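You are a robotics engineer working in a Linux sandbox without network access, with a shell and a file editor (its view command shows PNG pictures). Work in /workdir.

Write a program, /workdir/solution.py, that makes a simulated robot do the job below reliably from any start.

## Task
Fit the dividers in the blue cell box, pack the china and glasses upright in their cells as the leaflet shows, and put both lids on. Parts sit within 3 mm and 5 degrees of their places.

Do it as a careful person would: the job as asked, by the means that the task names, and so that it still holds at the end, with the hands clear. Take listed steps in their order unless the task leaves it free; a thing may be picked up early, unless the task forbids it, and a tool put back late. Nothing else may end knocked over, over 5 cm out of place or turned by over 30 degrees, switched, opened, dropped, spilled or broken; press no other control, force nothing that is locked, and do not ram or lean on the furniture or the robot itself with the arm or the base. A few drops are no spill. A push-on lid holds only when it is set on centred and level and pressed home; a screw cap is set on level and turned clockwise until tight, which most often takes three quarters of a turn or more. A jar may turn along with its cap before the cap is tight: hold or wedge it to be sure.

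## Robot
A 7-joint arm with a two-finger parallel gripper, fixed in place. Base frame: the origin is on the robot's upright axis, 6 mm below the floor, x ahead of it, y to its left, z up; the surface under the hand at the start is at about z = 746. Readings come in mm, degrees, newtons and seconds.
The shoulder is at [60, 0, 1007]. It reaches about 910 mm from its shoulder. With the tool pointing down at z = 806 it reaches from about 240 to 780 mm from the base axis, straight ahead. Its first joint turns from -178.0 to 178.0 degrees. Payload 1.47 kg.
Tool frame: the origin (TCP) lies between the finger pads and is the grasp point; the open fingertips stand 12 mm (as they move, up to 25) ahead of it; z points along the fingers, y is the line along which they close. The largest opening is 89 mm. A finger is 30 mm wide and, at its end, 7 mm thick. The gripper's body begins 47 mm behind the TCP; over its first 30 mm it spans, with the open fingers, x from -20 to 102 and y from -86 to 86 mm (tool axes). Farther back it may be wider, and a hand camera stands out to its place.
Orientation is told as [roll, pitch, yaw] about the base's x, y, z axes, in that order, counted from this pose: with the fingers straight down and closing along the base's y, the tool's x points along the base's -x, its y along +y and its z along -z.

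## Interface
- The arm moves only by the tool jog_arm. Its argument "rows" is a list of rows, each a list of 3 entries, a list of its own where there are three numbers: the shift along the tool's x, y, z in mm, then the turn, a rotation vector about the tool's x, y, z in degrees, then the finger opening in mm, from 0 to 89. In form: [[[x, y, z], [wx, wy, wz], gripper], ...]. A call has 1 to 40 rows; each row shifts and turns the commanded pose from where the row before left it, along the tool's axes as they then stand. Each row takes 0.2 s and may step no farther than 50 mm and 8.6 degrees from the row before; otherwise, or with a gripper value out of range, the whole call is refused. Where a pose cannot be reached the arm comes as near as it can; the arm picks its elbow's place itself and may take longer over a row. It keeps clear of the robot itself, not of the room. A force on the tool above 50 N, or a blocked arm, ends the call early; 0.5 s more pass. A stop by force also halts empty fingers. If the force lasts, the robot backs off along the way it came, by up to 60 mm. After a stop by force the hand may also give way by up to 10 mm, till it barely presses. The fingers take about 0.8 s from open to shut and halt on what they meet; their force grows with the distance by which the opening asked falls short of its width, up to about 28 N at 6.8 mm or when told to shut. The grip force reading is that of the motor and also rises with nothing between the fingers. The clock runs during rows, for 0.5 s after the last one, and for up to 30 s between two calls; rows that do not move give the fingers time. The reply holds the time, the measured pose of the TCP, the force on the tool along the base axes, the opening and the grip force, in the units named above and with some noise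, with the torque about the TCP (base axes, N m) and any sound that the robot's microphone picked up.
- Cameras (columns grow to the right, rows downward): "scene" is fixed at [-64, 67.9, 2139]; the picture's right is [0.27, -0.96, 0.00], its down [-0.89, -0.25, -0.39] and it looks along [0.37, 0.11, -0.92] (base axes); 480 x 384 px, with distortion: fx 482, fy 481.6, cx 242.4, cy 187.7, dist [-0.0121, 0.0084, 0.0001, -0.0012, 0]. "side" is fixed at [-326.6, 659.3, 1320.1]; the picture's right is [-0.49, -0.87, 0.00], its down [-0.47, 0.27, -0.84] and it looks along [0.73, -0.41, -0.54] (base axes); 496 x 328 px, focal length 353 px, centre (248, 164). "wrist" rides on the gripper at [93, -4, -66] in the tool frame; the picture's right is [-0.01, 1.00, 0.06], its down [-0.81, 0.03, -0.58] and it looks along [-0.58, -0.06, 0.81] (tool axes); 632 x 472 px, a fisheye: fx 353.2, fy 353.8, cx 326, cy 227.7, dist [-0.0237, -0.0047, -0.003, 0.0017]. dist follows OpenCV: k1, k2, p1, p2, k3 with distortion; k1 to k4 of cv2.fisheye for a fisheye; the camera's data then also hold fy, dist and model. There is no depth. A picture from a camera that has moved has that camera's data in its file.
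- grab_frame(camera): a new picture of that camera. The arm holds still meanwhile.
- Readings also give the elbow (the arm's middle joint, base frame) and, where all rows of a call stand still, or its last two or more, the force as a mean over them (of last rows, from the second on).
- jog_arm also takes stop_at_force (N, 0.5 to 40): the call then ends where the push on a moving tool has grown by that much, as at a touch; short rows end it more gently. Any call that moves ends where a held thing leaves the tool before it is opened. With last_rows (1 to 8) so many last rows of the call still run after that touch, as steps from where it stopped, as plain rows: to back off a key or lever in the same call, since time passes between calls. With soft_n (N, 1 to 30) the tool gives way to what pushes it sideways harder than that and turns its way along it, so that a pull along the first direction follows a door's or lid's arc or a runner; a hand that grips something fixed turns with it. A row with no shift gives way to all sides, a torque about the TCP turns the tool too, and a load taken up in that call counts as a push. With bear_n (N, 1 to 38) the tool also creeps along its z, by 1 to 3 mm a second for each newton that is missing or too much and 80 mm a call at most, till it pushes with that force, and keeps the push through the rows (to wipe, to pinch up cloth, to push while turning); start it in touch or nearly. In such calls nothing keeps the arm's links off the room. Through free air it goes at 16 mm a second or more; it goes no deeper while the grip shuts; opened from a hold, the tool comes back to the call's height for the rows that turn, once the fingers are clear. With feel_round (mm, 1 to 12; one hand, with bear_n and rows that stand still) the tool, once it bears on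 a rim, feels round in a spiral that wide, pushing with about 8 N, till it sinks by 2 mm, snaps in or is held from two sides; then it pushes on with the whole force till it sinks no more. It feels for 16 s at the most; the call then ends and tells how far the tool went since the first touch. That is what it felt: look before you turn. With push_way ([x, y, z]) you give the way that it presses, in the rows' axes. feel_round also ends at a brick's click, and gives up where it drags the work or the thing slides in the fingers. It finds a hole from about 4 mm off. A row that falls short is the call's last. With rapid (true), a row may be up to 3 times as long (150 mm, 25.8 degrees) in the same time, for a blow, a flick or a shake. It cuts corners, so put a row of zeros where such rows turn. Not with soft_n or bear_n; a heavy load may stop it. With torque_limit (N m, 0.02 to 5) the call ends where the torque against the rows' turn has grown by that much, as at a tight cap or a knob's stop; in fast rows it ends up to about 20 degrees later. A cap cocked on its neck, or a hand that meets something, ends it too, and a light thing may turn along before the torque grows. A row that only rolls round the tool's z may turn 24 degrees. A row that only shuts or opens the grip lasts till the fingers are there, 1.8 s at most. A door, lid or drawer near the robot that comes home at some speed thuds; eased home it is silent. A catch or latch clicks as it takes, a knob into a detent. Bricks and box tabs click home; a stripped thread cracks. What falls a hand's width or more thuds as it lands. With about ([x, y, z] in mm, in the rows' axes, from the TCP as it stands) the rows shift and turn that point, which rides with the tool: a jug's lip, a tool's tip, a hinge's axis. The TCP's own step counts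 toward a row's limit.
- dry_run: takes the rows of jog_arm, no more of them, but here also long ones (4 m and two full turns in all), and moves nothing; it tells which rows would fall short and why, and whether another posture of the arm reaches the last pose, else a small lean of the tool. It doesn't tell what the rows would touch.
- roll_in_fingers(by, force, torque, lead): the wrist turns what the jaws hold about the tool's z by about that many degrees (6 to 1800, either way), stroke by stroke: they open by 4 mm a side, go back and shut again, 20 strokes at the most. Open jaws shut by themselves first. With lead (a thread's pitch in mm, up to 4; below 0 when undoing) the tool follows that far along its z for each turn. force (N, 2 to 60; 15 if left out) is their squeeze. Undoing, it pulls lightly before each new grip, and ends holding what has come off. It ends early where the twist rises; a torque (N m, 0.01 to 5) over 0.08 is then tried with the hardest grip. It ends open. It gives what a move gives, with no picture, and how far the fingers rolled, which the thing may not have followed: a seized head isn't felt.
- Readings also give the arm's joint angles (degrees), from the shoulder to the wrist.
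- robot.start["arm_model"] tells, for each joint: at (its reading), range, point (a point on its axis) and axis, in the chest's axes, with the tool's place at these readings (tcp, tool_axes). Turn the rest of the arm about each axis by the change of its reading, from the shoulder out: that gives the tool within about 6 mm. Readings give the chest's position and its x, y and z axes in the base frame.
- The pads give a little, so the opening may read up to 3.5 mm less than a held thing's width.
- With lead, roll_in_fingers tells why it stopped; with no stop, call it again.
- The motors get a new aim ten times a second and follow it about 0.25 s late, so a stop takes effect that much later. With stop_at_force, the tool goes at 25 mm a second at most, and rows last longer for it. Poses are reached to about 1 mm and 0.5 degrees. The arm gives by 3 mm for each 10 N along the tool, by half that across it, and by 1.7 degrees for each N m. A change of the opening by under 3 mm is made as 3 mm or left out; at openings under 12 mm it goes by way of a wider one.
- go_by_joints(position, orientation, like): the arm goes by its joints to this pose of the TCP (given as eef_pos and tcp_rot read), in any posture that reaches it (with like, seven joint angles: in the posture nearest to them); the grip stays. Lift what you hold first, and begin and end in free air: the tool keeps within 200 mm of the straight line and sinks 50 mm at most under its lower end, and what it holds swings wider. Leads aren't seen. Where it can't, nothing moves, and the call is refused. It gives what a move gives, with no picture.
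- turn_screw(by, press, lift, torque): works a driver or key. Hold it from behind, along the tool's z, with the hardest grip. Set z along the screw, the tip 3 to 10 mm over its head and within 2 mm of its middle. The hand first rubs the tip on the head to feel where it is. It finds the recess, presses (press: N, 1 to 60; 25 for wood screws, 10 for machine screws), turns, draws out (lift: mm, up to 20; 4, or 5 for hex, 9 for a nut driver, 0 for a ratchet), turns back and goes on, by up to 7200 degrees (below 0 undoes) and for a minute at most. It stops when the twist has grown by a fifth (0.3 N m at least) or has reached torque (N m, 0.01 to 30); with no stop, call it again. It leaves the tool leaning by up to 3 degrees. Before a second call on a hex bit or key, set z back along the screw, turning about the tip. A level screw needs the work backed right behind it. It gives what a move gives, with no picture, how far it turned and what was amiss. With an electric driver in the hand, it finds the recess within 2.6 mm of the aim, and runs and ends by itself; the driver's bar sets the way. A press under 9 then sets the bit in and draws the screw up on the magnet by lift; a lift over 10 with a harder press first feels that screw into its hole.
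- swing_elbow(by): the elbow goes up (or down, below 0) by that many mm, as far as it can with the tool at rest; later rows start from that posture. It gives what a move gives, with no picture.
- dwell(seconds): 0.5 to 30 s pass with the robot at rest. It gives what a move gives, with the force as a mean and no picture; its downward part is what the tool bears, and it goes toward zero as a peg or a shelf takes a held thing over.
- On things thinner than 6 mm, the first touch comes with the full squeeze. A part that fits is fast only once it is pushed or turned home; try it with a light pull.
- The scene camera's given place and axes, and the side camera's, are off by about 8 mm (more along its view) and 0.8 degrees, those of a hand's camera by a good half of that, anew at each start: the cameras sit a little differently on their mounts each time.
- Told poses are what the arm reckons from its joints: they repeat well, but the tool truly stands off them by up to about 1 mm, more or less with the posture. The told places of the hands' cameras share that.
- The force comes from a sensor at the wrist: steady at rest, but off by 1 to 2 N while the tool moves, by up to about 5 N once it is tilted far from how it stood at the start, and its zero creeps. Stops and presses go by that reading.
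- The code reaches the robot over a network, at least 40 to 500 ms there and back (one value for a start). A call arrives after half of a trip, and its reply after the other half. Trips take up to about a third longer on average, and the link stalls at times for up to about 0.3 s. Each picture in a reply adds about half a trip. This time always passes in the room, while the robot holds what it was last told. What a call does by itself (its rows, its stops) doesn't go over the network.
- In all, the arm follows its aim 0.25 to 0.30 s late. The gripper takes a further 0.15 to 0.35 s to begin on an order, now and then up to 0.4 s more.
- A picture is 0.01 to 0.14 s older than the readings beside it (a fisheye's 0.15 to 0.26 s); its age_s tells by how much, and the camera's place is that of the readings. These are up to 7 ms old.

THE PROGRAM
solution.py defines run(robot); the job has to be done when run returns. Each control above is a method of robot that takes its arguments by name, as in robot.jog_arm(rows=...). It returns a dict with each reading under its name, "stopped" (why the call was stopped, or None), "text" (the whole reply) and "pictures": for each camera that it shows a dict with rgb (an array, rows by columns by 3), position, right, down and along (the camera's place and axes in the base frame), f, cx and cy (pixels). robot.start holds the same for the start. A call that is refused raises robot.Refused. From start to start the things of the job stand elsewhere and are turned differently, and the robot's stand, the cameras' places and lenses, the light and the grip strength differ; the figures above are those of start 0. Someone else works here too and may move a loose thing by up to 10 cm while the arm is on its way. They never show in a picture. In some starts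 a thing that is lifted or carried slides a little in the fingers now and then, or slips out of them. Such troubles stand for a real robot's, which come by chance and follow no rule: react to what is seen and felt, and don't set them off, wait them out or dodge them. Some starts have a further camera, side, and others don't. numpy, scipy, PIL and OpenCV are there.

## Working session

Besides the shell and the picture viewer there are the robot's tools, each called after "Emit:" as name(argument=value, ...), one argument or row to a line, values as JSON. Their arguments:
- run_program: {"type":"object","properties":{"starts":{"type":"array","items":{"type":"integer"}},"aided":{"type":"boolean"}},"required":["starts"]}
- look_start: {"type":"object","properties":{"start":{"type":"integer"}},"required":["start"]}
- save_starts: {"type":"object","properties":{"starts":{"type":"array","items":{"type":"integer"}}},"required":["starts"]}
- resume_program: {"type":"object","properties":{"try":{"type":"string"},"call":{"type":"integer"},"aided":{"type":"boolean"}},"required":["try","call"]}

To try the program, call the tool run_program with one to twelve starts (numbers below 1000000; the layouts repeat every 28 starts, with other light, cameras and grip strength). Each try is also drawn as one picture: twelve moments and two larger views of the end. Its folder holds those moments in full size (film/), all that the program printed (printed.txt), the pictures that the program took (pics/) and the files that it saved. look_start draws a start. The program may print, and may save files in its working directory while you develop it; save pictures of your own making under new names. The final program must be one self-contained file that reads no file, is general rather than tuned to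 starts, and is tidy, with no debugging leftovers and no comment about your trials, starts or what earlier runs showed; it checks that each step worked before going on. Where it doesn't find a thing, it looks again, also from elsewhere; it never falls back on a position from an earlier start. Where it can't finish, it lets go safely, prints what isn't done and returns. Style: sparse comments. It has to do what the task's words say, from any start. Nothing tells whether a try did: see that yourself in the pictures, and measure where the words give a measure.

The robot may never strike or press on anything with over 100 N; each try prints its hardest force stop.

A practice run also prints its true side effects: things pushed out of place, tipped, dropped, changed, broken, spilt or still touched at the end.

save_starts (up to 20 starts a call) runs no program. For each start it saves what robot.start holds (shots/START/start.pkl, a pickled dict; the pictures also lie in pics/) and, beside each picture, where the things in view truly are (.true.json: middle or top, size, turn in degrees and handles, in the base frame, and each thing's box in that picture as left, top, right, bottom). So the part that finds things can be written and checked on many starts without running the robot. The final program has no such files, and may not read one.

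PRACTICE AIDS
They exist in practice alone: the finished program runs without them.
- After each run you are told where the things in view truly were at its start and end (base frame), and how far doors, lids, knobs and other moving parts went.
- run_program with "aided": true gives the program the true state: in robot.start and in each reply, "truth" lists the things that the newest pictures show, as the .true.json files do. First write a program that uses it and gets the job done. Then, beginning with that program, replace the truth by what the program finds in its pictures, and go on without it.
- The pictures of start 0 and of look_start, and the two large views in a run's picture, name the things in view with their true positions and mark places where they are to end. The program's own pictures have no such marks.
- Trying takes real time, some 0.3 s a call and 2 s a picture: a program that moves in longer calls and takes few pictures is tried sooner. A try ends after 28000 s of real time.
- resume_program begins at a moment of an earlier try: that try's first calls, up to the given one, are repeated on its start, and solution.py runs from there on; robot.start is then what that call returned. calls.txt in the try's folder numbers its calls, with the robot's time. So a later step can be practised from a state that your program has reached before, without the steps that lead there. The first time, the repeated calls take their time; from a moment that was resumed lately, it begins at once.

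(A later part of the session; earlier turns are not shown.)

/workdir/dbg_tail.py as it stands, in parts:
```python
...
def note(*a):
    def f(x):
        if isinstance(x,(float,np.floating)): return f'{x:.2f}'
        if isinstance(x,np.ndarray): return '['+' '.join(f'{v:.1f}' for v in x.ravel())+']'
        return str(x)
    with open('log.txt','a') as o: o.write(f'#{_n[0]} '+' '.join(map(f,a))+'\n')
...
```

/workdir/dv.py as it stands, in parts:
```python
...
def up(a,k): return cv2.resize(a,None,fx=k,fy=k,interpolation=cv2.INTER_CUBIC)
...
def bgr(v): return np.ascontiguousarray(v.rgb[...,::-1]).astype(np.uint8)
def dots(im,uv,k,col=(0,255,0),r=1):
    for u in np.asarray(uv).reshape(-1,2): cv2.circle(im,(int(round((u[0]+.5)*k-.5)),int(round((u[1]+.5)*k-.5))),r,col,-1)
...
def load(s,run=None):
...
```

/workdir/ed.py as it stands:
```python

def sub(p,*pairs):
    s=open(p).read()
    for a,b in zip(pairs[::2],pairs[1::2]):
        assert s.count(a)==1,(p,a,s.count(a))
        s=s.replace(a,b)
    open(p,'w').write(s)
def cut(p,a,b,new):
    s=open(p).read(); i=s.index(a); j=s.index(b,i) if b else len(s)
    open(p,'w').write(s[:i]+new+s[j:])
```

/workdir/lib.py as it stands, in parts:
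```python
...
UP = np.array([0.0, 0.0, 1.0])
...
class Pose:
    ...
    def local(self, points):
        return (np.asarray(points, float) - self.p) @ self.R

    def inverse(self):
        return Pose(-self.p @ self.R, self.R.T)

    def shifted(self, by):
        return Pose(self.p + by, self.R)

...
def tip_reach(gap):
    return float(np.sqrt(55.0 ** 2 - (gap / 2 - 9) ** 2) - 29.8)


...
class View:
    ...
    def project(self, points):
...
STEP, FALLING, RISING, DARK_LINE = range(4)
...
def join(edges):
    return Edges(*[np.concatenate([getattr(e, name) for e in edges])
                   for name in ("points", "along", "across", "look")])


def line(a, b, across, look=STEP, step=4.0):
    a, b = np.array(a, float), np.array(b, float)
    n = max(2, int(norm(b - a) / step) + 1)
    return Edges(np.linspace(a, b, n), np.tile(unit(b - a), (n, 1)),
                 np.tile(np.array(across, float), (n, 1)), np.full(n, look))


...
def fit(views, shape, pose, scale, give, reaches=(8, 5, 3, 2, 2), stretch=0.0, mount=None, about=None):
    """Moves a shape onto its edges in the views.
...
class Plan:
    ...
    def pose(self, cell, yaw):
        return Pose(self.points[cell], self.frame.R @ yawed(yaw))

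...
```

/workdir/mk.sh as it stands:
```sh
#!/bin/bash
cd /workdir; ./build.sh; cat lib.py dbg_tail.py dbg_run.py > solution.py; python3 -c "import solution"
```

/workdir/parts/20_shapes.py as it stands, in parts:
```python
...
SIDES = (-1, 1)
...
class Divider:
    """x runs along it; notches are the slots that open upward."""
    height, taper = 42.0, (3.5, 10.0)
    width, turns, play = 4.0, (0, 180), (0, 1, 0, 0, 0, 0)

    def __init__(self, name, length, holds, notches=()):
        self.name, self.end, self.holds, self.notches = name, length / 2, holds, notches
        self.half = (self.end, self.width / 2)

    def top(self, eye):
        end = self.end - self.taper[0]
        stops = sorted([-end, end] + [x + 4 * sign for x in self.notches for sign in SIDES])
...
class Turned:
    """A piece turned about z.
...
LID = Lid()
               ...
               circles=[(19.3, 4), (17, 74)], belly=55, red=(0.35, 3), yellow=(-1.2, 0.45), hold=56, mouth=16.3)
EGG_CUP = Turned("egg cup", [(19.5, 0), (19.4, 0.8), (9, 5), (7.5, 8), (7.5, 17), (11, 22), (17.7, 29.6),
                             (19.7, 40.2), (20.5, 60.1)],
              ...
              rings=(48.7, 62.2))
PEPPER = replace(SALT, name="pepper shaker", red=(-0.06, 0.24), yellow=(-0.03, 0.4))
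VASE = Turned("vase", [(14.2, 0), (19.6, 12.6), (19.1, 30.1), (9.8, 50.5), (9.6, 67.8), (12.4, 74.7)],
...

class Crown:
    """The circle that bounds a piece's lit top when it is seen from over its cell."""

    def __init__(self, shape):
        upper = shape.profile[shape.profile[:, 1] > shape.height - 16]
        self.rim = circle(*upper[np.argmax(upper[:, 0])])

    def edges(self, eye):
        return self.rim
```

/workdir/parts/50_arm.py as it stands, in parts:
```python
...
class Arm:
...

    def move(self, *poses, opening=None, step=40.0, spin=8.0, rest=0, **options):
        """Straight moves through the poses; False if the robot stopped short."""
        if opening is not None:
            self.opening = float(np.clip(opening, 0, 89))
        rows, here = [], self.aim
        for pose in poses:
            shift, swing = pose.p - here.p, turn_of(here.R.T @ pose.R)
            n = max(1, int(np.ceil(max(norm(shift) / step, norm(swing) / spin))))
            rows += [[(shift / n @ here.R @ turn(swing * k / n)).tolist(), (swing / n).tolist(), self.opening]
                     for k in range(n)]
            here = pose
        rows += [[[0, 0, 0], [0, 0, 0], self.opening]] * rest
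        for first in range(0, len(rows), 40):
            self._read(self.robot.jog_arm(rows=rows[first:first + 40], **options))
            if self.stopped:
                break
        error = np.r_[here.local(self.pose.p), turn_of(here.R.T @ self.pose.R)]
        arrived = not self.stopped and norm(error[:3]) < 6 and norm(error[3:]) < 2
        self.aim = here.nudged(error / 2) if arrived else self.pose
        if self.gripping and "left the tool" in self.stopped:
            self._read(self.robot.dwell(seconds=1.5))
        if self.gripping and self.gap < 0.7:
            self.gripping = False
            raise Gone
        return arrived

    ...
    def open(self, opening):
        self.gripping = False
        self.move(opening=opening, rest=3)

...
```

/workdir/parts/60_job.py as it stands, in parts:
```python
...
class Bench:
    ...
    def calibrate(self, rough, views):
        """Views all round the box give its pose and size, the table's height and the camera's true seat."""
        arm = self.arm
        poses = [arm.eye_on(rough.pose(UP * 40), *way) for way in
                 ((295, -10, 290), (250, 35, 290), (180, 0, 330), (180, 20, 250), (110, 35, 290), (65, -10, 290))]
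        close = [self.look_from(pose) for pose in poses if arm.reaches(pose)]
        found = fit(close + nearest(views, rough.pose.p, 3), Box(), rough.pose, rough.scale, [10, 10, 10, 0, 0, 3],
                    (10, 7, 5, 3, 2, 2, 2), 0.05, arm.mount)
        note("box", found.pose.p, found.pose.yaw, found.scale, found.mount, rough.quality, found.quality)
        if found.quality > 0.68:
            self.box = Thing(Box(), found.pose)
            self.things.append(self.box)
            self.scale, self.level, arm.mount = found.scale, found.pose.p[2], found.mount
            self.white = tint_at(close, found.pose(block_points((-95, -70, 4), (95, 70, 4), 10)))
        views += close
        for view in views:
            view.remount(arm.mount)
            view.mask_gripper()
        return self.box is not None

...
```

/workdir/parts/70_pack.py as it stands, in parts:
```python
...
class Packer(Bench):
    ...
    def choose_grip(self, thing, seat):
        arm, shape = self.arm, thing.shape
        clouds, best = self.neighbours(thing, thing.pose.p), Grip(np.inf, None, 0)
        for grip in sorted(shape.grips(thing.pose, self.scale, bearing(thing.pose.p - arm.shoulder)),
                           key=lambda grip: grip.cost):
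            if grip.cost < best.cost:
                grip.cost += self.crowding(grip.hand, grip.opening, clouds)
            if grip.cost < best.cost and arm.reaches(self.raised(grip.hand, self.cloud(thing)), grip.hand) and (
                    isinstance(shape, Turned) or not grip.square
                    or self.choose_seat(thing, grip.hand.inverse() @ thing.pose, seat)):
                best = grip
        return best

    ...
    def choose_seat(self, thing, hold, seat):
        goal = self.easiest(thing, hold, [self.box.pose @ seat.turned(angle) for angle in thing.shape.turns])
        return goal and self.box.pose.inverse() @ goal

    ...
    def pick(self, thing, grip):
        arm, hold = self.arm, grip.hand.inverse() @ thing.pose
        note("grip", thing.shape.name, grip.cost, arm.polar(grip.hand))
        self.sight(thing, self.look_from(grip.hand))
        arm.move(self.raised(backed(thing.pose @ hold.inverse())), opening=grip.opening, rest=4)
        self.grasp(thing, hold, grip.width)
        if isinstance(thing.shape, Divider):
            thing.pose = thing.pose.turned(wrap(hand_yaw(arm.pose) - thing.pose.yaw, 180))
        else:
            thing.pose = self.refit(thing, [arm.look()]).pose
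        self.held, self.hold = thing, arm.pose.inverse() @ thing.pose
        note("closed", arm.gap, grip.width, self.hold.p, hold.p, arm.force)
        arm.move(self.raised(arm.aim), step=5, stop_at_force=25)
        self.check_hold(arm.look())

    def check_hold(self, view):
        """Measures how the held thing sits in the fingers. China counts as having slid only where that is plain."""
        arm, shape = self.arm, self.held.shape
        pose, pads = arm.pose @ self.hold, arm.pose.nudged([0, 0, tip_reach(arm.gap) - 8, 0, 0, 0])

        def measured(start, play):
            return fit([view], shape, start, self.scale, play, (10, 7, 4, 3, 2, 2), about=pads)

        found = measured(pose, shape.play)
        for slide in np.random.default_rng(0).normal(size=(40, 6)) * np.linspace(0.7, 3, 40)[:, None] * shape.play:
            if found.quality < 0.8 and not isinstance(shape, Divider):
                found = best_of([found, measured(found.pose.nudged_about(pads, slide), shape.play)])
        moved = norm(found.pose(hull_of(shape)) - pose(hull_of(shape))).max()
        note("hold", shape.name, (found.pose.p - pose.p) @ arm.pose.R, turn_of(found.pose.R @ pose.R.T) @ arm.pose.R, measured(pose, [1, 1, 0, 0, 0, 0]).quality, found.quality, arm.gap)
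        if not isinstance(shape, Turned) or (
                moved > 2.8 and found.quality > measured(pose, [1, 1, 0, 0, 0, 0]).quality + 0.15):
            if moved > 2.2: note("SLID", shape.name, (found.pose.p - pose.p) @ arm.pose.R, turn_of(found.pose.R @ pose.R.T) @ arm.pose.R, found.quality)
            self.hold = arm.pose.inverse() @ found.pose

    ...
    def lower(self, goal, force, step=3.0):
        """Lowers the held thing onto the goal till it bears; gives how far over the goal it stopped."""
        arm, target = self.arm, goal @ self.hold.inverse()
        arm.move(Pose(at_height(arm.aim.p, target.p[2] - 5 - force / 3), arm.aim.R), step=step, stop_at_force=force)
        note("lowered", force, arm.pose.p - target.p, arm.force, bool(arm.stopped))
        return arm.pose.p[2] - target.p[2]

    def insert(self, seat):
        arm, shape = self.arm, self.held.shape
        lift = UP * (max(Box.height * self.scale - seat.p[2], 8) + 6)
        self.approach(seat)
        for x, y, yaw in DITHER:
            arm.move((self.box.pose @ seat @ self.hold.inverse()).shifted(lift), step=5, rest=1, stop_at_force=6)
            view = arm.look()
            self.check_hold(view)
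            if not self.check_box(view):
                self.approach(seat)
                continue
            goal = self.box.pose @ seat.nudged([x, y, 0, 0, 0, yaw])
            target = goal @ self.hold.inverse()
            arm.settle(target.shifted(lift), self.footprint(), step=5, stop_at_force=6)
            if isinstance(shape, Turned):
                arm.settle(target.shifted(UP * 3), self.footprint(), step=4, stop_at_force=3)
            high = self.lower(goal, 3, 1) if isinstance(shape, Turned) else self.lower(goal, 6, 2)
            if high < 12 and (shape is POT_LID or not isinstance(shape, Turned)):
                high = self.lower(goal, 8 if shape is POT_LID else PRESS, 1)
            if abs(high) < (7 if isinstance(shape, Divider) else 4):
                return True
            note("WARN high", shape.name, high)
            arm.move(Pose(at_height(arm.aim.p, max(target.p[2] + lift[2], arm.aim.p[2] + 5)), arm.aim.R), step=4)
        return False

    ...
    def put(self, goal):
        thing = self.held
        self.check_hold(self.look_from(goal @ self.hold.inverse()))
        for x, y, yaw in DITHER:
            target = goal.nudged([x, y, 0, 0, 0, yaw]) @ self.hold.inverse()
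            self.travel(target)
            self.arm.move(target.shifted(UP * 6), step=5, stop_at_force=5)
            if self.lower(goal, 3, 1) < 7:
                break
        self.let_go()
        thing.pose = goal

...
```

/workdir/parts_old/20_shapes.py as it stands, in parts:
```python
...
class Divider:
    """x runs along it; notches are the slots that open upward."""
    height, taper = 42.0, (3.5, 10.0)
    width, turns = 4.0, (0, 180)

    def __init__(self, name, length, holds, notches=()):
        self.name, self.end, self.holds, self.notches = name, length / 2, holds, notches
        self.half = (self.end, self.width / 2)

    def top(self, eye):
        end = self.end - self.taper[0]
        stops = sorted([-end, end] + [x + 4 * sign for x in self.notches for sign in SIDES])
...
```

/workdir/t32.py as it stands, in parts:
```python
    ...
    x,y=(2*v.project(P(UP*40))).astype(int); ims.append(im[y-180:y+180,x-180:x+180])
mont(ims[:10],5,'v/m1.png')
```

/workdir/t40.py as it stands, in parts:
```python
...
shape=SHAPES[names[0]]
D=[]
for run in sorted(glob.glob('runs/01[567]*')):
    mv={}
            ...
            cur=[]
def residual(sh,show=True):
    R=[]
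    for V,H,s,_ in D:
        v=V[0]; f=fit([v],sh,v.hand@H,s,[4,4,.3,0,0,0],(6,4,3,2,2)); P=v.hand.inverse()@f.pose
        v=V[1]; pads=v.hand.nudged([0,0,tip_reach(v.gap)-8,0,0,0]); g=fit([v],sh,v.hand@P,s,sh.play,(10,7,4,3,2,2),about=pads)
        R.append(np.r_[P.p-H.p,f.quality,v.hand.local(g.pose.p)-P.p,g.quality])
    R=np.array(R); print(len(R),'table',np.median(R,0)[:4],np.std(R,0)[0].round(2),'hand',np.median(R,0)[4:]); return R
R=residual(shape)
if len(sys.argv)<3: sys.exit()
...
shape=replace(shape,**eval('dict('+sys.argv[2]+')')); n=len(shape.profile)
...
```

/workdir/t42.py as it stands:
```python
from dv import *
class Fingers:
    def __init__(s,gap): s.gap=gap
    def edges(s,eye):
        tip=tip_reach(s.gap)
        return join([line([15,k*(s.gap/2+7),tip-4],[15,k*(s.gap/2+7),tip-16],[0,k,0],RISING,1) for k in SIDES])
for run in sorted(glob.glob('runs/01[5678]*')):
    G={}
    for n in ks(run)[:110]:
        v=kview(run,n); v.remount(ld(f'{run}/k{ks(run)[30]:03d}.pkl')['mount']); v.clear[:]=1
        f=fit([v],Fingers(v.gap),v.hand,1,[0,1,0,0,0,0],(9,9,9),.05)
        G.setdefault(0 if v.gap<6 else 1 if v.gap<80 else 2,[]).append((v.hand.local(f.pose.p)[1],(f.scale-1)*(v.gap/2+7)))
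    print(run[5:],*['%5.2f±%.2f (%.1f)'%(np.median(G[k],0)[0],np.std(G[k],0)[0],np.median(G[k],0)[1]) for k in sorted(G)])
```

```bash
cd /workdir && cat > e1.py <<'EOF'
from ed import *
sub('parts/70_pack.py',
'''                    isinstance(shape, Turned) or not grip.square
                    or self.choose_seat(thing, grip.hand.inverse() @ thing.pose, seat)):
''','''                    not grip.square or self.choose_seat(thing, grip.hand.inverse() @ thing.pose, seat)):
''',
'''        self.held, self.hold = thing, arm.pose.inverse() @ thing.pose
        note("closed"''','''        self.held, self.hold = thing, arm.pose.inverse() @ thing.pose
        if isinstance(thing.shape, Divider):
            self.hold.p[1] = 0
        note("closed"''',
'''        arm, shape = self.arm, self.held.shape
        pose, pads''','''        arm, shape = self.arm, self.held.shape
        if isinstance(shape, Divider):
            return
        pose, pads''',
'''            if found.quality < 0.8 and not isinstance(shape, Divider):''','''            if found.quality < 0.8:''',
'''        if not isinstance(shape, Turned) or (
                moved > 2.8 and found.quality > measured(pose, [1, 1, 0, 0, 0, 0]).quality + 0.15):''',
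'''        if shape is LID or moved > 2.8 and found.quality > measured(pose, [1, 1, 0, 0, 0, 0]).quality + 0.15:''',
'''8) + 6)
        self.approach''','''8) + 9)
        self.approach''',
'''(7 if isinstance(shape, Divider) else 4)''','''(10 if isinstance(shape, Divider) else 4)''',
'''self.lower(goal, 3, 1) < 7''','''self.lower(goal, 3, 1) < 10''',
'''self.arm.move(target.shifted(UP * 6), step=5''','''self.arm.move(target.shifted(UP * 9), step=5''')
sub('parts/20_shapes.py','''    width, turns, play = 4.0, (0, 180), (0, 1, 0, 0, 0, 0)''','''    width, turns = 4.0, (0, 180)''',
'''class Crown:''','''class Fingers:
    """The outer edges of the fingertips, in the tool frame."""

    def __init__(self, gap):
        y, tip = gap / 2 + 7, tip_reach(gap)
        self.sides = join([line([15, k * y, tip - 4], [15, k * y, tip - 16], [0, k, 0], RISING, 1) for k in SIDES])

    def edges(self, eye):
        return self.sides


class Crown:''')
sub('parts/50_arm.py','''    def move(self, *poses''','''    def centre_camera(self, views):
        """Shifts the camera's seat sideways till it shows the fingers where they are."""
        offsets = []
        for view in map(copy.copy, views):
            view.clear = np.ones_like(view.clear)
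            found = fit([view], Fingers(view.gap), view.hand, 1, [0, 1, 0, 0, 0, 0], (9, 9, 9), 0.05)
            offsets.append(view.hand.local(found.pose.p))
        note("centre", np.median(offsets, 0), np.std(offsets, 0))
        self.mount[:3] -= np.median(offsets, 0) @ self.camera.R

    def move(self, *poses''')
sub('parts/60_job.py','''            self.white = tint_at''','''            arm.centre_camera(close)
            self.white = tint_at''')
EOF
python3 e1.py && ./mk.sh && cat > t44.py <<'EOF'
import sys
sys.argv=['x',sys.argv[1]]+sys.argv[2:]
src=open('t40.py').read().split('def residual')[0]
exec(src)
ims=[]
idx=[int(a) for a in sys.argv[2].split(',')]
print(len(D),np.round([d[3] for d in D],1))
for i in idx:
    V,H,s,off=D[i]
    v=V[1]; P=v.hand@H
    e=shape.edges(P.local(v.pose.p)/s); uv=v.project(P(e.points*s))
    k=4; im=up(bgr(v),k); dots(im,uv,k,(0,0,255),1)
    c=(uv.mean(0)*k).astype(int); h=420
    ims.append(cv2.copyMakeBorder(im,h,h,h,h,0)[c[1]:c[1]+2*h,c[0]+100:c[0]+2*h-100])
cv2.imwrite('v/m1.png',np.hstack(ims))
EOF
python3 t44.py "salt shaker,pepper shaker" 0,5,9
```

```text
25 [-0.2  0.5  3.   1.4  0.9  1.3 -0.6  1.1  2.7  2.   2.6  1.  -0.1  0.6  0.5 -0.1 -0.1 -0.5  0.7 -0.1  1.9 -0.5 -0.4  1.1  1.8]
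```

View /workdir/v/m1.png

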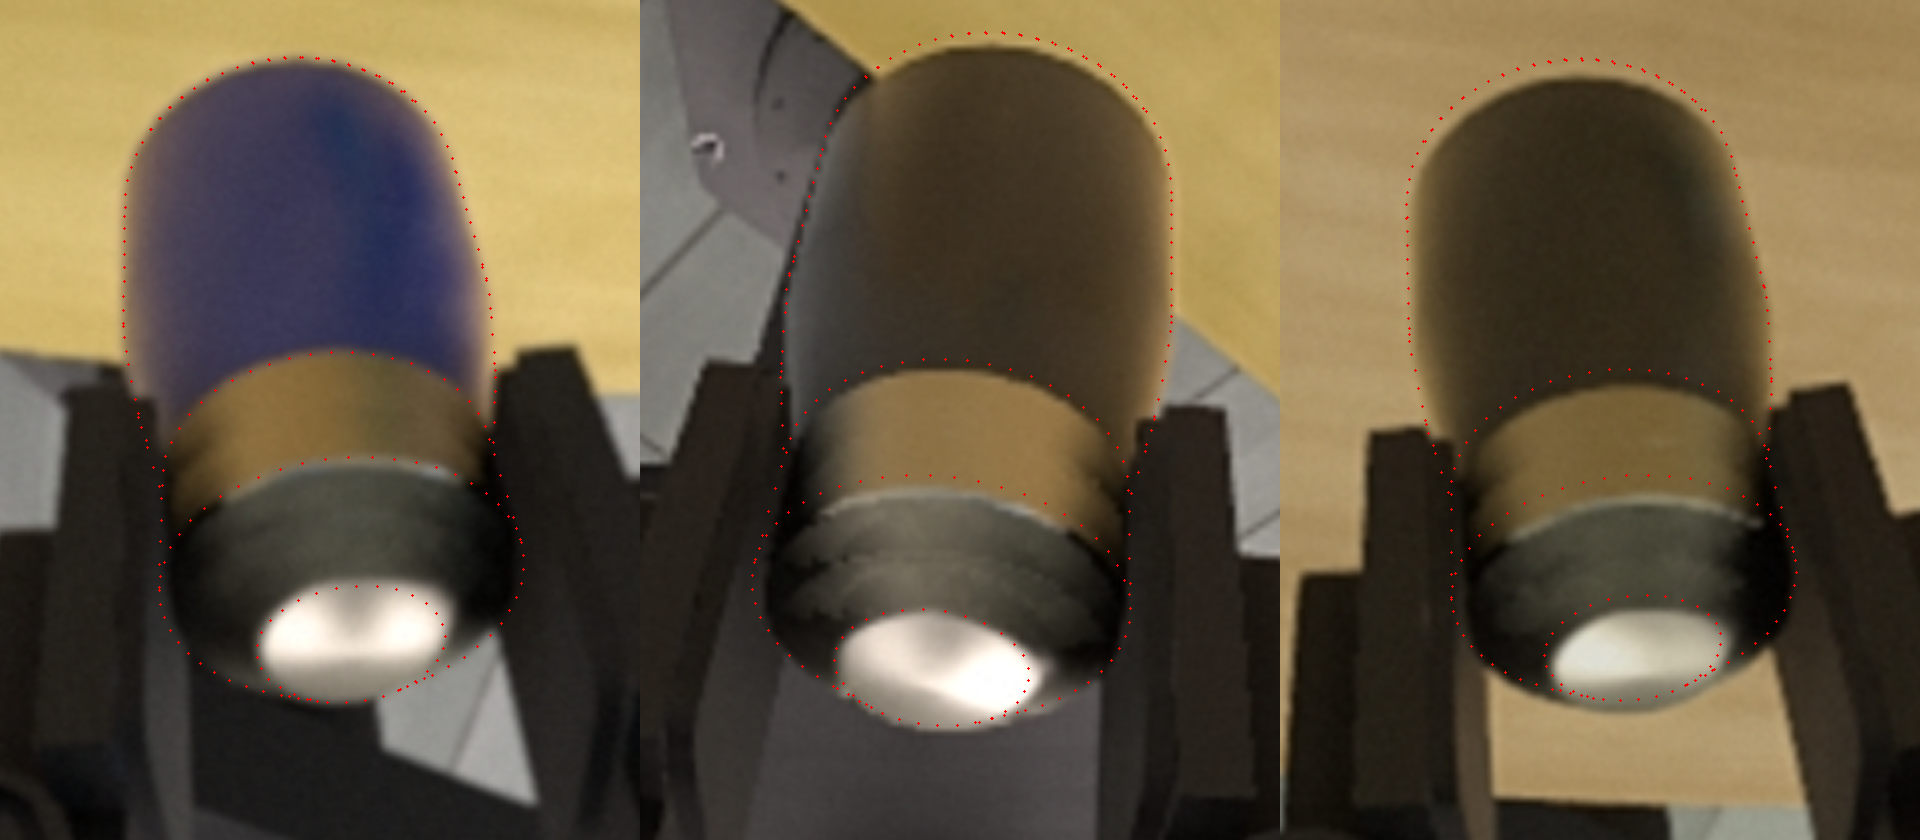

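```bash
cd /workdir && cat > t45.py <<'EOF'
import sys
src=open('t40.py').read().split('R=residual(shape)')[0].replace("01[567]*","01[5678]*")
exec(src)
for dr in (0,-.4,-.8):
  for kz in (1,1.015,1.03):
    p=shape.profile*[1,kz]+[dr,0]
    print(dr,kz,end=' '); residual(replace(shape,profile=p,rings=tuple(np.array(shape.rings)*kz),mouth=shape.mouth and shape.mouth+dr))
EOF
python3 t45.py "salt shaker,pepper shaker"; python3 - <<'EOF'
import json,glob
for s in (0,1,2,3):
    f=glob.glob(f'/workdir/shots/{s}/pics/*scene*.true.json')[0]
    d=json.load(open(f))
    d=d if isinstance(d,list) else d.get('things')
    print([(t['name'],t.get('size')) for t in d if 'shak' in t['name'] or 'long' in t['name'] or 'salt' in t['name'] or 'egg' in t['name']][:8])
EOF
```

```text
0 1 29 table [-0.71 -0.01 -0.04  0.73] 1.01 hand [ 0.34 -0.06 -0.29  0.83]
0 1.015 29 table [-0.15 -0.04  0.17  0.6 ] 1.01 hand [-0.87  0.02  0.79  0.78]
0 1.03 29 table [ 0.12 -0.2   0.05  0.43] 0.73 hand [-1.45  0.24  2.06  0.74]
-0.4 1 29 table [-0.13 -0.01 -0.04  0.67] 1.01 hand [ 0.94 -0.13 -1.55  0.79]
-0.4 1.015 29 table [-0.08 -0.12  0.07  0.67] 1.01 hand [ 0.    0.06 -0.4   0.77]
-0.4 1.03 29 table [ 0.47 -0.05  0.07  0.51] 0.94 hand [-0.97  0.12  0.76  0.71]
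-0.8 1 29 table [ 0.23  0.05 -0.02  0.64] 1.1 hand [ 1.48 -0.   -2.93  0.75]
-0.8 1.015 29 table [ 0.38 -0.01  0.02  0.63] 1.05 hand [ 0.65  0.12 -1.55  0.71]
-0.8 1.03 29 table [ 0.86 -0.07  0.12  0.6 ] 1.01 hand [-0.47  0.28 -0.4   0.69]
[('long divider', [220.0, 4.0, 42.0]), ('long divider', [220.0, 4.0, 42.0]), ('egg cup', [40.0, 40.0, 61.0]), ('egg cup', [40.0, 40.0, 61.0]), ('egg cup', [40.0, 40.0, 61.0]), ('egg cup', [40.0, 40.0, 61.0]), ('salt shaker', [40.0, 40.0, 70.0]), ('pepper shaker', [40.0, 40.0, 70.0])]
[('long divider', [221.0, 4.0, 43.0]), ('long divider', [221.0, 4.0, 43.0]), ('egg cup', [41.0, 41.0, 61.0]), ('egg cup', [41.0, 41.0, 61.0]), ('egg cup', [41.0, 41.0, 61.0]), ('egg cup', [41.0, 41.0, 61.0]), ('salt shaker', [41.0, 41.0, 71.0]), ('pepper shaker', [41.0, 41.0, 71.0])]
[('long divider', [229.0, 4.0, 44.0]), ('long divider', [229.0, 4.0, 44.0]), ('egg cup', [42.0, 42.0, 63.0]), ('egg cup', [42.0, 42.0, 63.0]), ('egg cup', [42.0, 42.0, 63.0]), ('egg cup', [42.0, 42.0, 63.0]), ('salt shaker', [42.0, 42.0, 73.0]), ('pepper shaker', [42.0, 42.0, 73.0])]
[('long divider', [219.0, 4.0, 42.0]), ('long divider', [219.0, 4.0, 42.0]), ('egg cup', [40.0, 40.0, 61.0]), ('egg cup', [40.0, 40.0, 61.0]), ('egg cup', [40.0, 40.0, 61.0]), ('egg cup', [40.0, 40.0, 61.0]), ('salt shaker', [40.0, 40.0, 70.0]), ('pepper shaker', [40.0, 40.0, 70.0])]
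```

```bash
cd /workdir && cat > e1.py <<'EOF'
from ed import *
cut('parts/20_shapes.py','EGG_CUP = Turned','PEPPER =','''EGG_CUP = Turned("egg cup", [(18.8, 0), (19.2, 1.9), (9, 6), (7.5, 9), (7.5, 18), (11, 23), (17.8, 31.6), (19.8, 42),
                             (20.3, 60.9)],
                 circles=[(19.3, 4), (19, 59)], belly=42, red=(-0.13, 0.07), yellow=(-0.18, 0.04), hold=46.5,
                 mouth=17.6, rings=(51.7, 57.6))
SALT = Turned("salt shaker", [(19.5, 0), (19.9, 1), (19.1, 25.9), (17.4, 37.6), (14.8, 49.4), (15, 63.1), (7.2, 69.7)],
              circles=[(20, 4), (19, 24), (14.8, 59)], belly=18, red=(-0.5, 0.15), yellow=(-1.2, -0.12), hold=49,
              rings=(49.4, 63.1))
''')
EOF
python3 e1.py && ./mk.sh; python3 t40.py "egg cup"; python3 t40.py "vase";python3 t40.py "glass"; python3 t40.py "pot"
```

```text
54 table [-0.13 -0.02  0.03  0.86] 0.7 hand [ 0.68 -0.02 -0.35  0.89]
12 table [ 0.2  -0.01 -0.09  0.65] 0.66 hand [-0.11  0.13 -0.38  0.72]
54 table [-0.25 -0.   -0.07  0.81] 0.52 hand [-0.    0.12  0.03  0.81]
13 table [ 0.1  -0.   -0.07  0.89] 0.33 hand [0.08 0.08 0.11 0.91]
```

Emit:
run_program(
  starts=[36,51,52,53,54,55],
)

```text
start 36: the program ran to its end; ended at 1178 s after 688 calls; force stops 0; side effects: none; picture: runs/019_start36/film.png
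truly, at the start (base frame, mm): long divider middle [708.0, 122.0, 775.0], turned 147.0 degrees; long divider middle [681.0, 80.0, 775.0], turned 147.0 degrees; short divider middle [694.0, 101.0, 775.0], turned 147.0 degrees; short divider middle [667.0, 59.0, 775.0], turned 147.0 degrees; short divider middle [654.0, 39.0, 775.0], turned 147.0 degrees; cordial glass middle [466.0, 216.0, 785.0], turned 136.0 degrees; cordial glass middle [165.0, 400.0, 785.0], turned 44.0 degrees; cordial glass middle [294.0, 416.0, 785.0], turned 44.0 degrees; cordial glass middle [202.0, 453.0, 785.0], turned 64.0 degrees; egg cup middle [294.0, 588.0, 779.0], turned 107.0 degrees; egg cup middle [523.0, 521.0, 779.0], turned 115.0 degrees; egg cup middle [342.0, 515.0, 779.0], turned -138.0 degrees; egg cup middle [152.0, 488.0, 779.0], turned -60.0 degrees; salt shaker middle [253.0, 314.0, 783.0], turned 105.0 degrees; pepper shaker middle [330.0, 643.0, 783.0], turned -105.0 degrees; posy vase middle [41.0, 535.0, 786.0], turned -91.0 degrees
truly, at the end (base frame, mm): long divider middle [530.0, 409.0, 774.0], turned 177.0 degrees; long divider middle [527.0, 356.0, 774.0], turned 177.0 degrees; short divider middle [529.0, 383.0, 774.0], turned -93.0 degrees; short divider middle [475.0, 385.0, 774.0], turned -93.0 degrees; short divider middle [582.0, 379.0, 774.0], turned -93.0 degrees; cordial glass middle [560.0, 435.0, 790.0], turned 132.0 degrees; cordial glass middle [453.0, 441.0, 790.0], turned 24.0 degrees; cordial glass middle [505.0, 438.0, 790.0], turned 8.0 degrees; cordial glass middle [612.0, 433.0, 790.0], turned -16.0 degrees; egg cup middle [555.0, 382.0, 783.0], turned 68.0 degrees; egg cup middle [449.0, 387.0, 783.0], turned 155.0 degrees; egg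 cup middle [502.0, 385.0, 783.0], turned -159.0 degrees; egg cup middle [608.0, 377.0, 783.0], turned 164.0 degrees; salt shaker middle [446.0, 335.0, 788.0], turned 130.0 degrees; pepper shaker middle [500.0, 332.0, 788.0], turned -110.0 degrees; posy vase middle [552.0, 327.0, 791.0], turned -127.0 degrees
#639 REGRASP box lid
#667 SLID box lid [-0.1 -0.1 6.1] [0.1 0.1 -0.1] 0.97

start 51: the program ran to its end; ended at 1121 s after 716 calls; force stops 0; side effects: none; picture: runs/019_start51/film.png
truly, at the start (base frame, mm): long divider middle [666.0, 99.0, 768.0], turned 144.0 degrees; long divider middle [636.0, 57.0, 768.0], turned 144.0 degrees; short divider middle [651.0, 78.0, 768.0], turned 144.0 degrees; short divider middle [620.0, 37.0, 768.0], turned 144.0 degrees; short divider middle [605.0, 16.0, 768.0], turned 144.0 degrees; cordial glass middle [222.0, 589.0, 779.0], turned -64.0 degrees; cordial glass middle [371.0, 571.0, 779.0], turned 20.0 degrees; cordial glass middle [240.0, 485.0, 779.0], turned 67.0 degrees; cordial glass middle [88.0, 463.0, 779.0], turned 95.0 degrees; egg cup middle [334.0, 520.0, 772.0], turned -109.0 degrees; egg cup middle [139.0, 547.0, 772.0], turned -4.0 degrees; egg cup middle [-43.0, 670.0, 772.0], turned -75.0 degrees; egg cup middle [156.0, 422.0, 772.0], turned 168.0 degrees; salt shaker middle [180.0, 346.0, 777.0], turned 70.0 degrees; pepper shaker middle [551.0, 483.0, 777.0], turned -45.0 degrees; posy vase middle [84.0, 676.0, 779.0], turned 62.0 degrees
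truly, at the end (base frame, mm): long divider middle [446.0, 391.0, 767.0], turned 138.0 degrees; long divider middle [409.0, 350.0, 767.0], turned 138.0 degrees; short divider middle [427.0, 371.0, 767.0], turned -132.0 degrees; short divider middle [468.0, 333.0, 767.0], turned -132.0 degrees; short divider middle [387.0, 408.0, 767.0], turned -132.0 degrees; cordial glass middle [405.0, 468.0, 784.0], turned -82.0 degrees; cordial glass middle [527.0, 356.0, 784.0], turned -58.0 degrees; cordial glass middle [444.0, 430.0, 784.0], turned -11.0 degrees; cordial glass middle [485.0, 393.0, 784.0], turned 2.0 degrees; egg cup middle [367.0, 427.0, 777.0], turned -127.0 degrees; egg cup middle [489.0, 315.0, 777.0], turned -172.0 degrees; egg cup middle [448.0, 353.0, 777.0], turned -78.0 degrees; egg cup middle [407.0, 390.0, 777.0], turned 90.0 degrees; salt shaker middle [329.0, 385.0, 782.0], turned 52.0 degrees; pepper shaker middle [370.0, 348.0, 782.0], turned -2.0 degrees; posy vase middle [410.0, 312.0, 784.0], turned 15.0 degrees
#473 WARN correct salt shaker [3.3 2.2 0.0]
#517 WARN correct pepper shaker [1.5 -1.1 0.0]
#667 SLID box lid [-0.5 4.1 0.3] [-2.1 -0.1 -2.0] 0.97
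#667 REGRASP box lid

start 52: the program ran to its end; ended at 1278 s after 698 calls; force stops 0; side effects: none; picture: runs/019_start52/film.png
truly, at the start (base frame, mm): long divider middle [689.0, 16.0, 769.0], turned 147.0 degrees; long divider middle [659.0, -30.0, 769.0], turned 147.0 degrees; short divider middle [674.0, -7.0, 769.0], turned 147.0 degrees; short divider middle [644.0, -53.0, 769.0], turned 147.0 degrees; short divider middle [629.0, -77.0, 769.0], turned 147.0 degrees; cordial glass middle [364.0, 656.0, 780.0], turned -3.0 degrees; cordial glass middle [602.0, 442.0, 780.0], turned -76.0 degrees; cordial glass middle [234.0, 476.0, 780.0], turned -45.0 degrees; cordial glass middle [275.0, 734.0, 780.0], turned 160.0 degrees; egg cup middle [384.0, 479.0, 773.0], turned -48.0 degrees; egg cup middle [400.0, 546.0, 773.0], turned 51.0 degrees; egg cup middle [477.0, 467.0, 773.0], turned -81.0 degrees; egg cup middle [64.0, 516.0, 773.0], turned -119.0 degrees; salt shaker middle [431.0, 125.0, 778.0], turned -152.0 degrees; pepper shaker middle [289.0, 556.0, 778.0], turned -120.0 degrees; posy vase middle [347.0, 207.0, 781.0], turned -180.0 degrees
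truly, at the end (base frame, mm): long divider middle [577.0, 303.0, 768.0], turned 145.0 degrees; long divider middle [543.0, 254.0, 768.0], turned -35.0 degrees; short divider middle [561.0, 279.0, 768.0], turned -125.0 degrees; short divider middle [512.0, 313.0, 768.0], turned -125.0 degrees; short divider middle [609.0, 244.0, 768.0], turned -125.0 degrees; cordial glass middle [572.0, 343.0, 786.0], turned -63.0 degrees; cordial glass middle [620.0, 310.0, 786.0], turned -119.0 degrees; cordial glass middle [523.0, 378.0, 786.0], turned -74.0 degrees; cordial glass middle [668.0, 276.0, 786.0], turned 85.0 degrees; egg cup middle [488.0, 330.0, 778.0], turned -48.0 degrees; egg cup middle [584.0, 262.0, 778.0], turned 96.0 degrees; egg cup middle [537.0, 296.0, 778.0], turned -126.0 degrees; egg cup middle [634.0, 228.0, 778.0], turned -104.0 degrees; salt shaker middle [452.0, 281.0, 783.0], turned -137.0 degrees; pepper shaker middle [503.0, 247.0, 783.0], turned -136.0 degrees; posy vase middle [551.0, 212.0, 786.0], turned 166.0 degrees
#503 WARN correct pepper shaker [3.8 -2.7 0.0]
#594 WARN correct salt shaker [1.9 -0.8 0.0]

start 53: the program ran to its end; ended at 1390 s after 698 calls; force stops 0; side effects: none; picture: runs/019_start53/film.png
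truly, at the start (base frame, mm): long divider middle [672.0, 192.0, 775.0], turned 137.0 degrees; long divider middle [638.0, 154.0, 775.0], turned 137.0 degrees; short divider middle [655.0, 173.0, 775.0], turned 137.0 degrees; short divider middle [620.0, 135.0, 775.0], turned 137.0 degrees; short divider middle [603.0, 117.0, 775.0], turned 137.0 degrees; cordial glass middle [298.0, 363.0, 785.0], turned 111.0 degrees; cordial glass middle [418.0, 225.0, 785.0], turned -69.0 degrees; cordial glass middle [345.0, 499.0, 785.0], turned -54.0 degrees; cordial glass middle [274.0, 552.0, 785.0], turned 140.0 degrees; egg cup middle [341.0, 654.0, 779.0], turned 28.0 degrees; egg cup middle [22.0, 585.0, 779.0], turned 20.0 degrees; egg cup middle [424.0, 590.0, 779.0], turned -120.0 degrees; egg cup middle [253.0, 462.0, 779.0], turned 121.0 degrees; salt shaker middle [271.0, 654.0, 783.0], turned -90.0 degrees; pepper shaker middle [227.0, 583.0, 783.0], turned -122.0 degrees; posy vase middle [132.0, 633.0, 786.0], turned 61.0 degrees
truly, at the end (base frame, mm): long divider middle [503.0, 401.0, 774.0], turned -43.0 degrees; long divider middle [465.0, 361.0, 774.0], turned 137.0 degrees; short divider middle [484.0, 381.0, 774.0], turned -133.0 degrees; short divider middle [444.0, 419.0, 774.0], turned -133.0 degrees; short divider middle [524.0, 343.0, 774.0], turned -133.0 degrees; cordial glass middle [543.0, 401.0, 790.0], turned 40.0 degrees; cordial glass middle [462.0, 478.0, 790.0], turned -51.0 degrees; cordial glass middle [502.0, 440.0, 790.0], turned -124.0 degrees; cordial glass middle [583.0, 364.0, 790.0], turned 23.0 degrees; egg cup middle [544.0, 325.0, 783.0], turned 66.0 degrees; egg cup middle [504.0, 362.0, 783.0], turned -150.0 degrees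; egg cup middle [464.0, 401.0, 783.0], turned -85.0 degrees; egg cup middle [424.0, 438.0, 783.0], turned 95.0 degrees; salt shaker middle [386.0, 399.0, 788.0], turned -116.0 degrees; pepper shaker middle [427.0, 361.0, 788.0], turned -148.0 degrees; posy vase middle [467.0, 321.0, 791.0], turned 20.0 degrees
#636 SLID box lid [-0.4 -5.6 0.7] [2.6 0.0 1.9] 0.98
#636 REGRASP box lid
#681 WARN correct box lid [2.2 1.2 1.3]

start 54: the program ran to its end; ended at 1411 s after 837 calls; force stops 0; side effects: none; picture: runs/019_start54/film.png
truly, at the start (base frame, mm): long divider middle [309.0, -701.0, 769.0], turned 70.0 degrees; long divider middle [263.0, -684.0, 769.0], turned 70.0 degrees; short divider middle [286.0, -692.0, 769.0], turned 70.0 degrees; short divider middle [239.0, -676.0, 769.0], turned 70.0 degrees; short divider middle [216.0, -667.0, 769.0], turned 70.0 degrees; cordial glass middle [584.0, -70.0, 779.0], turned 117.0 degrees; cordial glass middle [634.0, -110.0, 779.0], turned 116.0 degrees; cordial glass middle [558.0, -587.0, 779.0], turned -104.0 degrees; cordial glass middle [726.0, -122.0, 779.0], turned -163.0 degrees; egg cup middle [623.0, -247.0, 772.0], turned 20.0 degrees; egg cup middle [511.0, 87.0, 772.0], turned 58.0 degrees; egg cup middle [581.0, -353.0, 772.0], turned -62.0 degrees; egg cup middle [517.0, -3.0, 772.0], turned -84.0 degrees; salt shaker middle [444.0, -74.0, 777.0], turned 144.0 degrees; pepper shaker middle [491.0, -136.0, 777.0], turned 15.0 degrees; posy vase middle [555.0, -215.0, 779.0], turned -154.0 degrees
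truly, at the end (base frame, mm): long divider middle [400.0, -450.0, 768.0], turned 49.0 degrees; long divider middle [359.0, -415.0, 768.0], turned 49.0 degrees; short divider middle [379.0, -432.0, 768.0], turned 139.0 degrees; short divider middle [414.0, -392.0, 768.0], turned 139.0 degrees; short divider middle [344.0, -473.0, 768.0], turned 139.0 degrees; cordial glass middle [473.0, -407.0, 784.0], turned 72.0 degrees; cordial glass middle [437.0, -448.0, 784.0], turned 24.0 degrees; cordial glass middle [367.0, -529.0, 784.0], turned -164.0 degrees; cordial glass middle [402.0, -488.0, 784.0], turned 108.0 degrees; egg cup middle [362.0, -453.0, 777.0], turned 51.0 degrees; egg cup middle [430.0, -373.0, 777.0], turned 4.0 degrees; egg cup middle [326.0, -493.0, 777.0], turned -116.0 degrees; egg cup middle [396.0, -413.0, 777.0], turned -173.0 degrees; salt shaker middle [391.0, -337.0, 781.0], turned 115.0 degrees; pepper shaker middle [355.0, -377.0, 781.0], turned -19.0 degrees; posy vase middle [321.0, -418.0, 784.0], turned 177.0 degrees
#413 GONE egg cup [580.4 -353.4 811.2]
#478 WARN correct salt shaker [2.0 2.0 0.0]
#505 SLID pepper shaker [1.6 2.2 -0.9] [-2.2 -0.5 -0.0] 0.80
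#522 WARN correct pepper shaker [1.6 -1.7 0.0]
#667 SLID box lid [-0.6 1.3 -10.0] [2.8 0.3 -9.0] 0.58
#667 REGRASP box lid
#671 SLID box lid [1.2 0.7 -6.2] [-3.5 2.6 -0.9] 0.61
#727 SLID box lid [-3.9 -0.0 0.1] [-0.2 0.0 -0.0] 0.75
#734 SLID box lid [-14.8 -0.6 -2.5] [-0.2 -7.4 -0.1] 0.65
#738 WARN high box lid 20.37
#741 SLID box lid [-7.6 1.3 -3.5] [-0.2 -9.9 0.1] 0.63
#745 WARN high box lid 20.08
#748 SLID box lid [-1.2 0.1 -1.0] [-0.0 -0.7 -0.1] 0.64
#752 WARN high box lid 20.35
#755 SLID box lid [-0.8 0.2 -0.5] [-0.2 -0.9 -0.1] 0.64
#757 WARN high box lid 19.70
#760 SLID box lid [-1.3 0.1 -0.5] [-0.1 -1.7 0.0] 0.66
#763 WARN high box lid 18.60
#766 SLID box lid [-1.3 0.7 -0.9] [-0.4 -1.7 -0.1] 0.66
#768 WARN high box lid 18.10
#771 SLID box lid [-1.6 -0.4 -0.9] [0.2 -1.8 -0.0] 0.67
#773 WARN high box lid 20.05
#781 WARN high box lid 11.07
#782 WARN put back box lid
#786 SLID box lid [-3.3 -0.4 -2.9] [0.2 -5.1 0.1] 0.67
#794 GONE box lid [556.2 -162.0 875.9]

start 55: the program ran to its end; ended at 1209 s after 661 calls; force stops 0; side effects: none; picture: runs/019_start55/film.png
truly, at the start (base frame, mm): long divider middle [617.0, 125.0, 777.0], turned 144.0 degrees; long divider middle [585.0, 81.0, 777.0], turned 144.0 degrees; short divider middle [601.0, 103.0, 777.0], turned 144.0 degrees; short divider middle [569.0, 60.0, 777.0], turned 144.0 degrees; short divider middle [554.0, 38.0, 777.0], turned 144.0 degrees; cordial glass middle [558.0, 464.0, 788.0], turned -173.0 degrees; cordial glass middle [223.0, 463.0, 788.0], turned 81.0 degrees; cordial glass middle [404.0, 685.0, 788.0], turned -86.0 degrees; cordial glass middle [345.0, 238.0, 788.0], turned -59.0 degrees; egg cup middle [437.0, 588.0, 780.0], turned 52.0 degrees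; egg cup middle [264.0, 522.0, 780.0], turned 47.0 degrees; egg cup middle [-66.0, 552.0, 780.0], turned -127.0 degrees; egg cup middle [13.0, 654.0, 780.0], turned 144.0 degrees; salt shaker middle [270.0, 315.0, 785.0], turned -52.0 degrees; pepper shaker middle [256.0, 642.0, 785.0], turned 130.0 degrees; posy vase middle [124.0, 471.0, 788.0], turned -24.0 degrees
truly, at the end (base frame, mm): long divider middle [477.0, 363.0, 776.0], turned -60.0 degrees; long divider middle [427.0, 334.0, 776.0], turned -60.0 degrees; short divider middle [452.0, 348.0, 776.0], turned -150.0 degrees; short divider middle [480.0, 298.0, 776.0], turned -150.0 degrees; short divider middle [424.0, 398.0, 776.0], turned -150.0 degrees; cordial glass middle [517.0, 352.0, 793.0], turned -133.0 degrees; cordial glass middle [488.0, 402.0, 793.0], turned 91.0 degrees; cordial glass middle [545.0, 302.0, 793.0], turned -62.0 degrees; cordial glass middle [460.0, 452.0, 793.0], turned -50.0 degrees; egg cup middle [466.0, 323.0, 785.0], turned -29.0 degrees; egg cup middle [410.0, 424.0, 785.0], turned 12.0 degrees; egg cup middle [439.0, 374.0, 785.0], turned -147.0 degrees; egg cup middle [494.0, 273.0, 785.0], turned 51.0 degrees; salt shaker middle [361.0, 395.0, 791.0], turned -71.0 degrees; pepper shaker middle [388.0, 346.0, 791.0], turned 95.0 degrees; posy vase middle [416.0, 294.0, 793.0], turned -60.0 degrees
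#326 GONE egg cup [13.3 652.9 820.1]
```

```bash
cd /workdir && grep -h centre runs/019*/log.txt; awk -F'[# ]' '$2>640' runs/019_start54/log.txt | cut -c1-170 | head -70
```

```text
#43 centre [-0.0 0.5 -0.0] [0.0 0.2 0.0]
#45 centre [-0.0 0.1 0.0] [0.0 0.2 0.0]
#43 centre [0.0 0.1 0.0] [0.0 0.2 0.0]
#43 centre [0.0 0.1 0.0] [0.0 0.2 0.0]
#43 centre [-0.0 -0.4 0.0] [0.0 0.1 0.0]
#45 centre [0.0 -0.1 -0.0] [0.0 0.1 0.0]
#642 hold pot lid [-0.7 0.0 2.1] [-0.0 -0.0 0.0] 0.74 0.61 14.40
#642 box [-0.4 -0.0 -0.1] 0.03 0.89 0.54
#646 hold pot lid [0.9 0.0 15.6] [0.0 -0.0 0.0] 0.71 0.75 14.40
#646 box [0.2 0.1 0.1] -0.06 0.91 0.30
#649 lowered 3 [0.1 -0.0 0.2] [0.2 -0.3 0.2] True
#650 lowered 8 [0.3 -0.5 0.3] [0.2 -0.2 -0.1] True
#656 box [0.6 0.3 0.0] 0.02 0.95 0.59
#656 placed pot lid [0.6 0.1 2.5] [0.4 0.5 -2.5] [0.0 0.0 0.0] 0.99
#656 grip box lid 148.00 [846.2 -62.1 837.4 147.0 -13.1 41.2 -4.9]
#659 sight box lid [456.9 -755.1 740.8] [-0.7 1.0 -0.2] -0.04 0.97 0.65
#662 sight box lid [456.5 -755.4 740.8] [-0.4 -0.3 0.0] -0.01 0.93 0.65
#665 closed 17.10 15.08 [-56.4 21.0 77.6] [-56.2 20.7 75.9] [1.6 0.8 1.2]
#667 hold box lid [-0.6 1.3 -10.0] [2.8 0.3 -9.0] 0.14 0.58 17.10
#667 SLID box lid [-0.6 1.3 -10.0] [2.8 0.3 -9.0] 0.58
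#667 REGRASP box lid
#671 hold box lid [1.2 0.7 -6.2] [-3.5 2.6 -0.9] 0.54 0.61 16.70
#671 SLID box lid [1.2 0.7 -6.2] [-3.5 2.6 -0.9] 0.61
#676 lowered 3 [1.0 0.0 12.6] [0.8 0.8 0.0] True
#681 lowered 3 [-0.3 0.1 12.8] [0.1 1.0 0.5] True
#686 lowered 3 [1.1 0.5 12.6] [0.1 0.7 -0.7] True
#691 lowered 3 [-0.0 -0.2 12.5] [0.1 0.4 -0.1] True
#696 lowered 3 [2.7 -0.9 12.5] [0.6 0.3 0.2] True
#701 lowered 3 [-2.3 0.3 12.4] [-0.2 1.0 -0.7] True
#706 lowered 3 [-0.3 0.1 12.7] [0.3 0.8 -0.1] True
#711 lowered 3 [-0.4 0.0 12.5] [-0.2 0.9 -0.8] True
#714 grip box lid 0.00 [526.9 -17.7 834.9 182.7 0.0 0.0 -0.0]
#714 straighten [119.1 -9.6 -139.8 132.5 72.7 17.6 -70.7]
#719 sight box lid [564.5 -162.9 741.5] [2.8 -2.3 0.5] 2.69 0.56 0.80
#722 sight box lid [564.2 -163.1 742.1] [-0.4 -0.2 0.6] 0.01 0.72 0.68
#725 closed 15.20 15.08 [0.7 0.2 94.5] [0.0 0.0 93.9] [0.2 -0.2 -0.2]
#727 hold box lid [-3.9 -0.0 0.1] [-0.2 0.0 -0.0] 0.73 0.75 15.20
#727 SLID box lid [-3.9 -0.0 0.1] [-0.2 0.0 -0.0] 0.75
#730 hold box lid [-1.1 -0.1 -0.0] [-0.1 -0.0 -0.0] 0.70 0.68 15.20
#730 box [-0.0 0.0 0.0] 0.00 0.00 0.00
#734 hold box lid [-14.8 -0.6 -2.5] [-0.2 -7.4 -0.1] 0.11 0.65 15.20
#734 SLID box lid [-14.8 -0.6 -2.5] [-0.2 -7.4 -0.1] 0.65
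#734 box [-0.0 0.0 0.0] 0.00 0.00 0.00
#738 lowered 6 [-0.2 0.1 20.4] [0.9 -0.7 1.0] True
#738 WARN high box lid 20.37
#741 hold box lid [-7.6 1.3 -3.5] [-0.2 -9.9 0.1] 0.09 0.63 15.20
#741 SLID box lid [-7.6 1.3 -3.5] [-0.2 -9.9 0.1] 0.63
#741 box [-0.0 0.0 0.0] 0.00 0.00 0.00
#745 lowered 6 [0.6 -0.2 20.1] [0.4 -0.1 -1.5] True
#745 WARN high box lid 20.08
#748 hold box lid [-1.2 0.1 -1.0] [-0.0 -0.7 -0.1] 0.52 0.64 15.20
#748 SLID box lid [-1.2 0.1 -1.0] [-0.0 -0.7 -0.1] 0.64
#748 box [-0.0 0.0 0.0] 0.00 0.00 0.00
#752 lowered 6 [0.2 0.6 20.3] [0.3 0.1 -1.8] True
#752 WARN high box lid 20.35
#755 hold box lid [-0.8 0.2 -0.5] [-0.2 -0.9 -0.1] 0.44 0.64 15.20
#755 SLID box lid [-0.8 0.2 -0.5] [-0.2 -0.9 -0.1] 0.64
#755 box [-0.0 0.0 0.0] 0.00 0.00 0.00
#757 lowered 6 [0.5 -0.4 19.7] [0.5 -0.2 -1.6] True
#757 WARN high box lid 19.70
#760 hold box lid [-1.3 0.1 -0.5] [-0.1 -1.7 0.0] 0.33 0.66 15.20
#760 SLID box lid [-1.3 0.1 -0.5] [-0.1 -1.7 0.0] 0.66
#760 box [-0.0 0.0 0.0] 0.00 0.00 0.00
#763 lowered 6 [0.1 -0.3 18.6] [0.4 0.0 -1.6] True
#763 WARN high box lid 18.60
#766 hold box lid [-1.3 0.7 -0.9] [-0.4 -1.7 -0.1] 0.32 0.66 15.20
#766 SLID box lid [-1.3 0.7 -0.9] [-0.4 -1.7 -0.1] 0.66
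#766 box [-0.0 0.0 0.0] 0.00 0.00 0.00
#768 lowered 6 [0.5 -0.5 18.1] [0.3 0.0 -1.6] True
#768 WARN high box lid 18.10
#771 hold box lid [-1.6 -0.4 -0.9] [0.2 -1.8 -0.0] 0.36 0.67 15.20
#771 SLID box lid [-1.6 -0.4 -0.9] [0.2 -1.8 -0.0] 0.67
#771 box [-0.0 0.0 0.0] 0.00 0.00 0.00
#773 lowered 6 [0.4 0.1 20.1] [0.4 -0.1 -1.4] True
#773 WARN high box lid 20.05
#776 hold box lid [-0.4 0.4 -0.4] [-0.3 -0.5 -0.1] 0.58 0.67 15.20
```

View /workdir/runs/019_start54/film.png

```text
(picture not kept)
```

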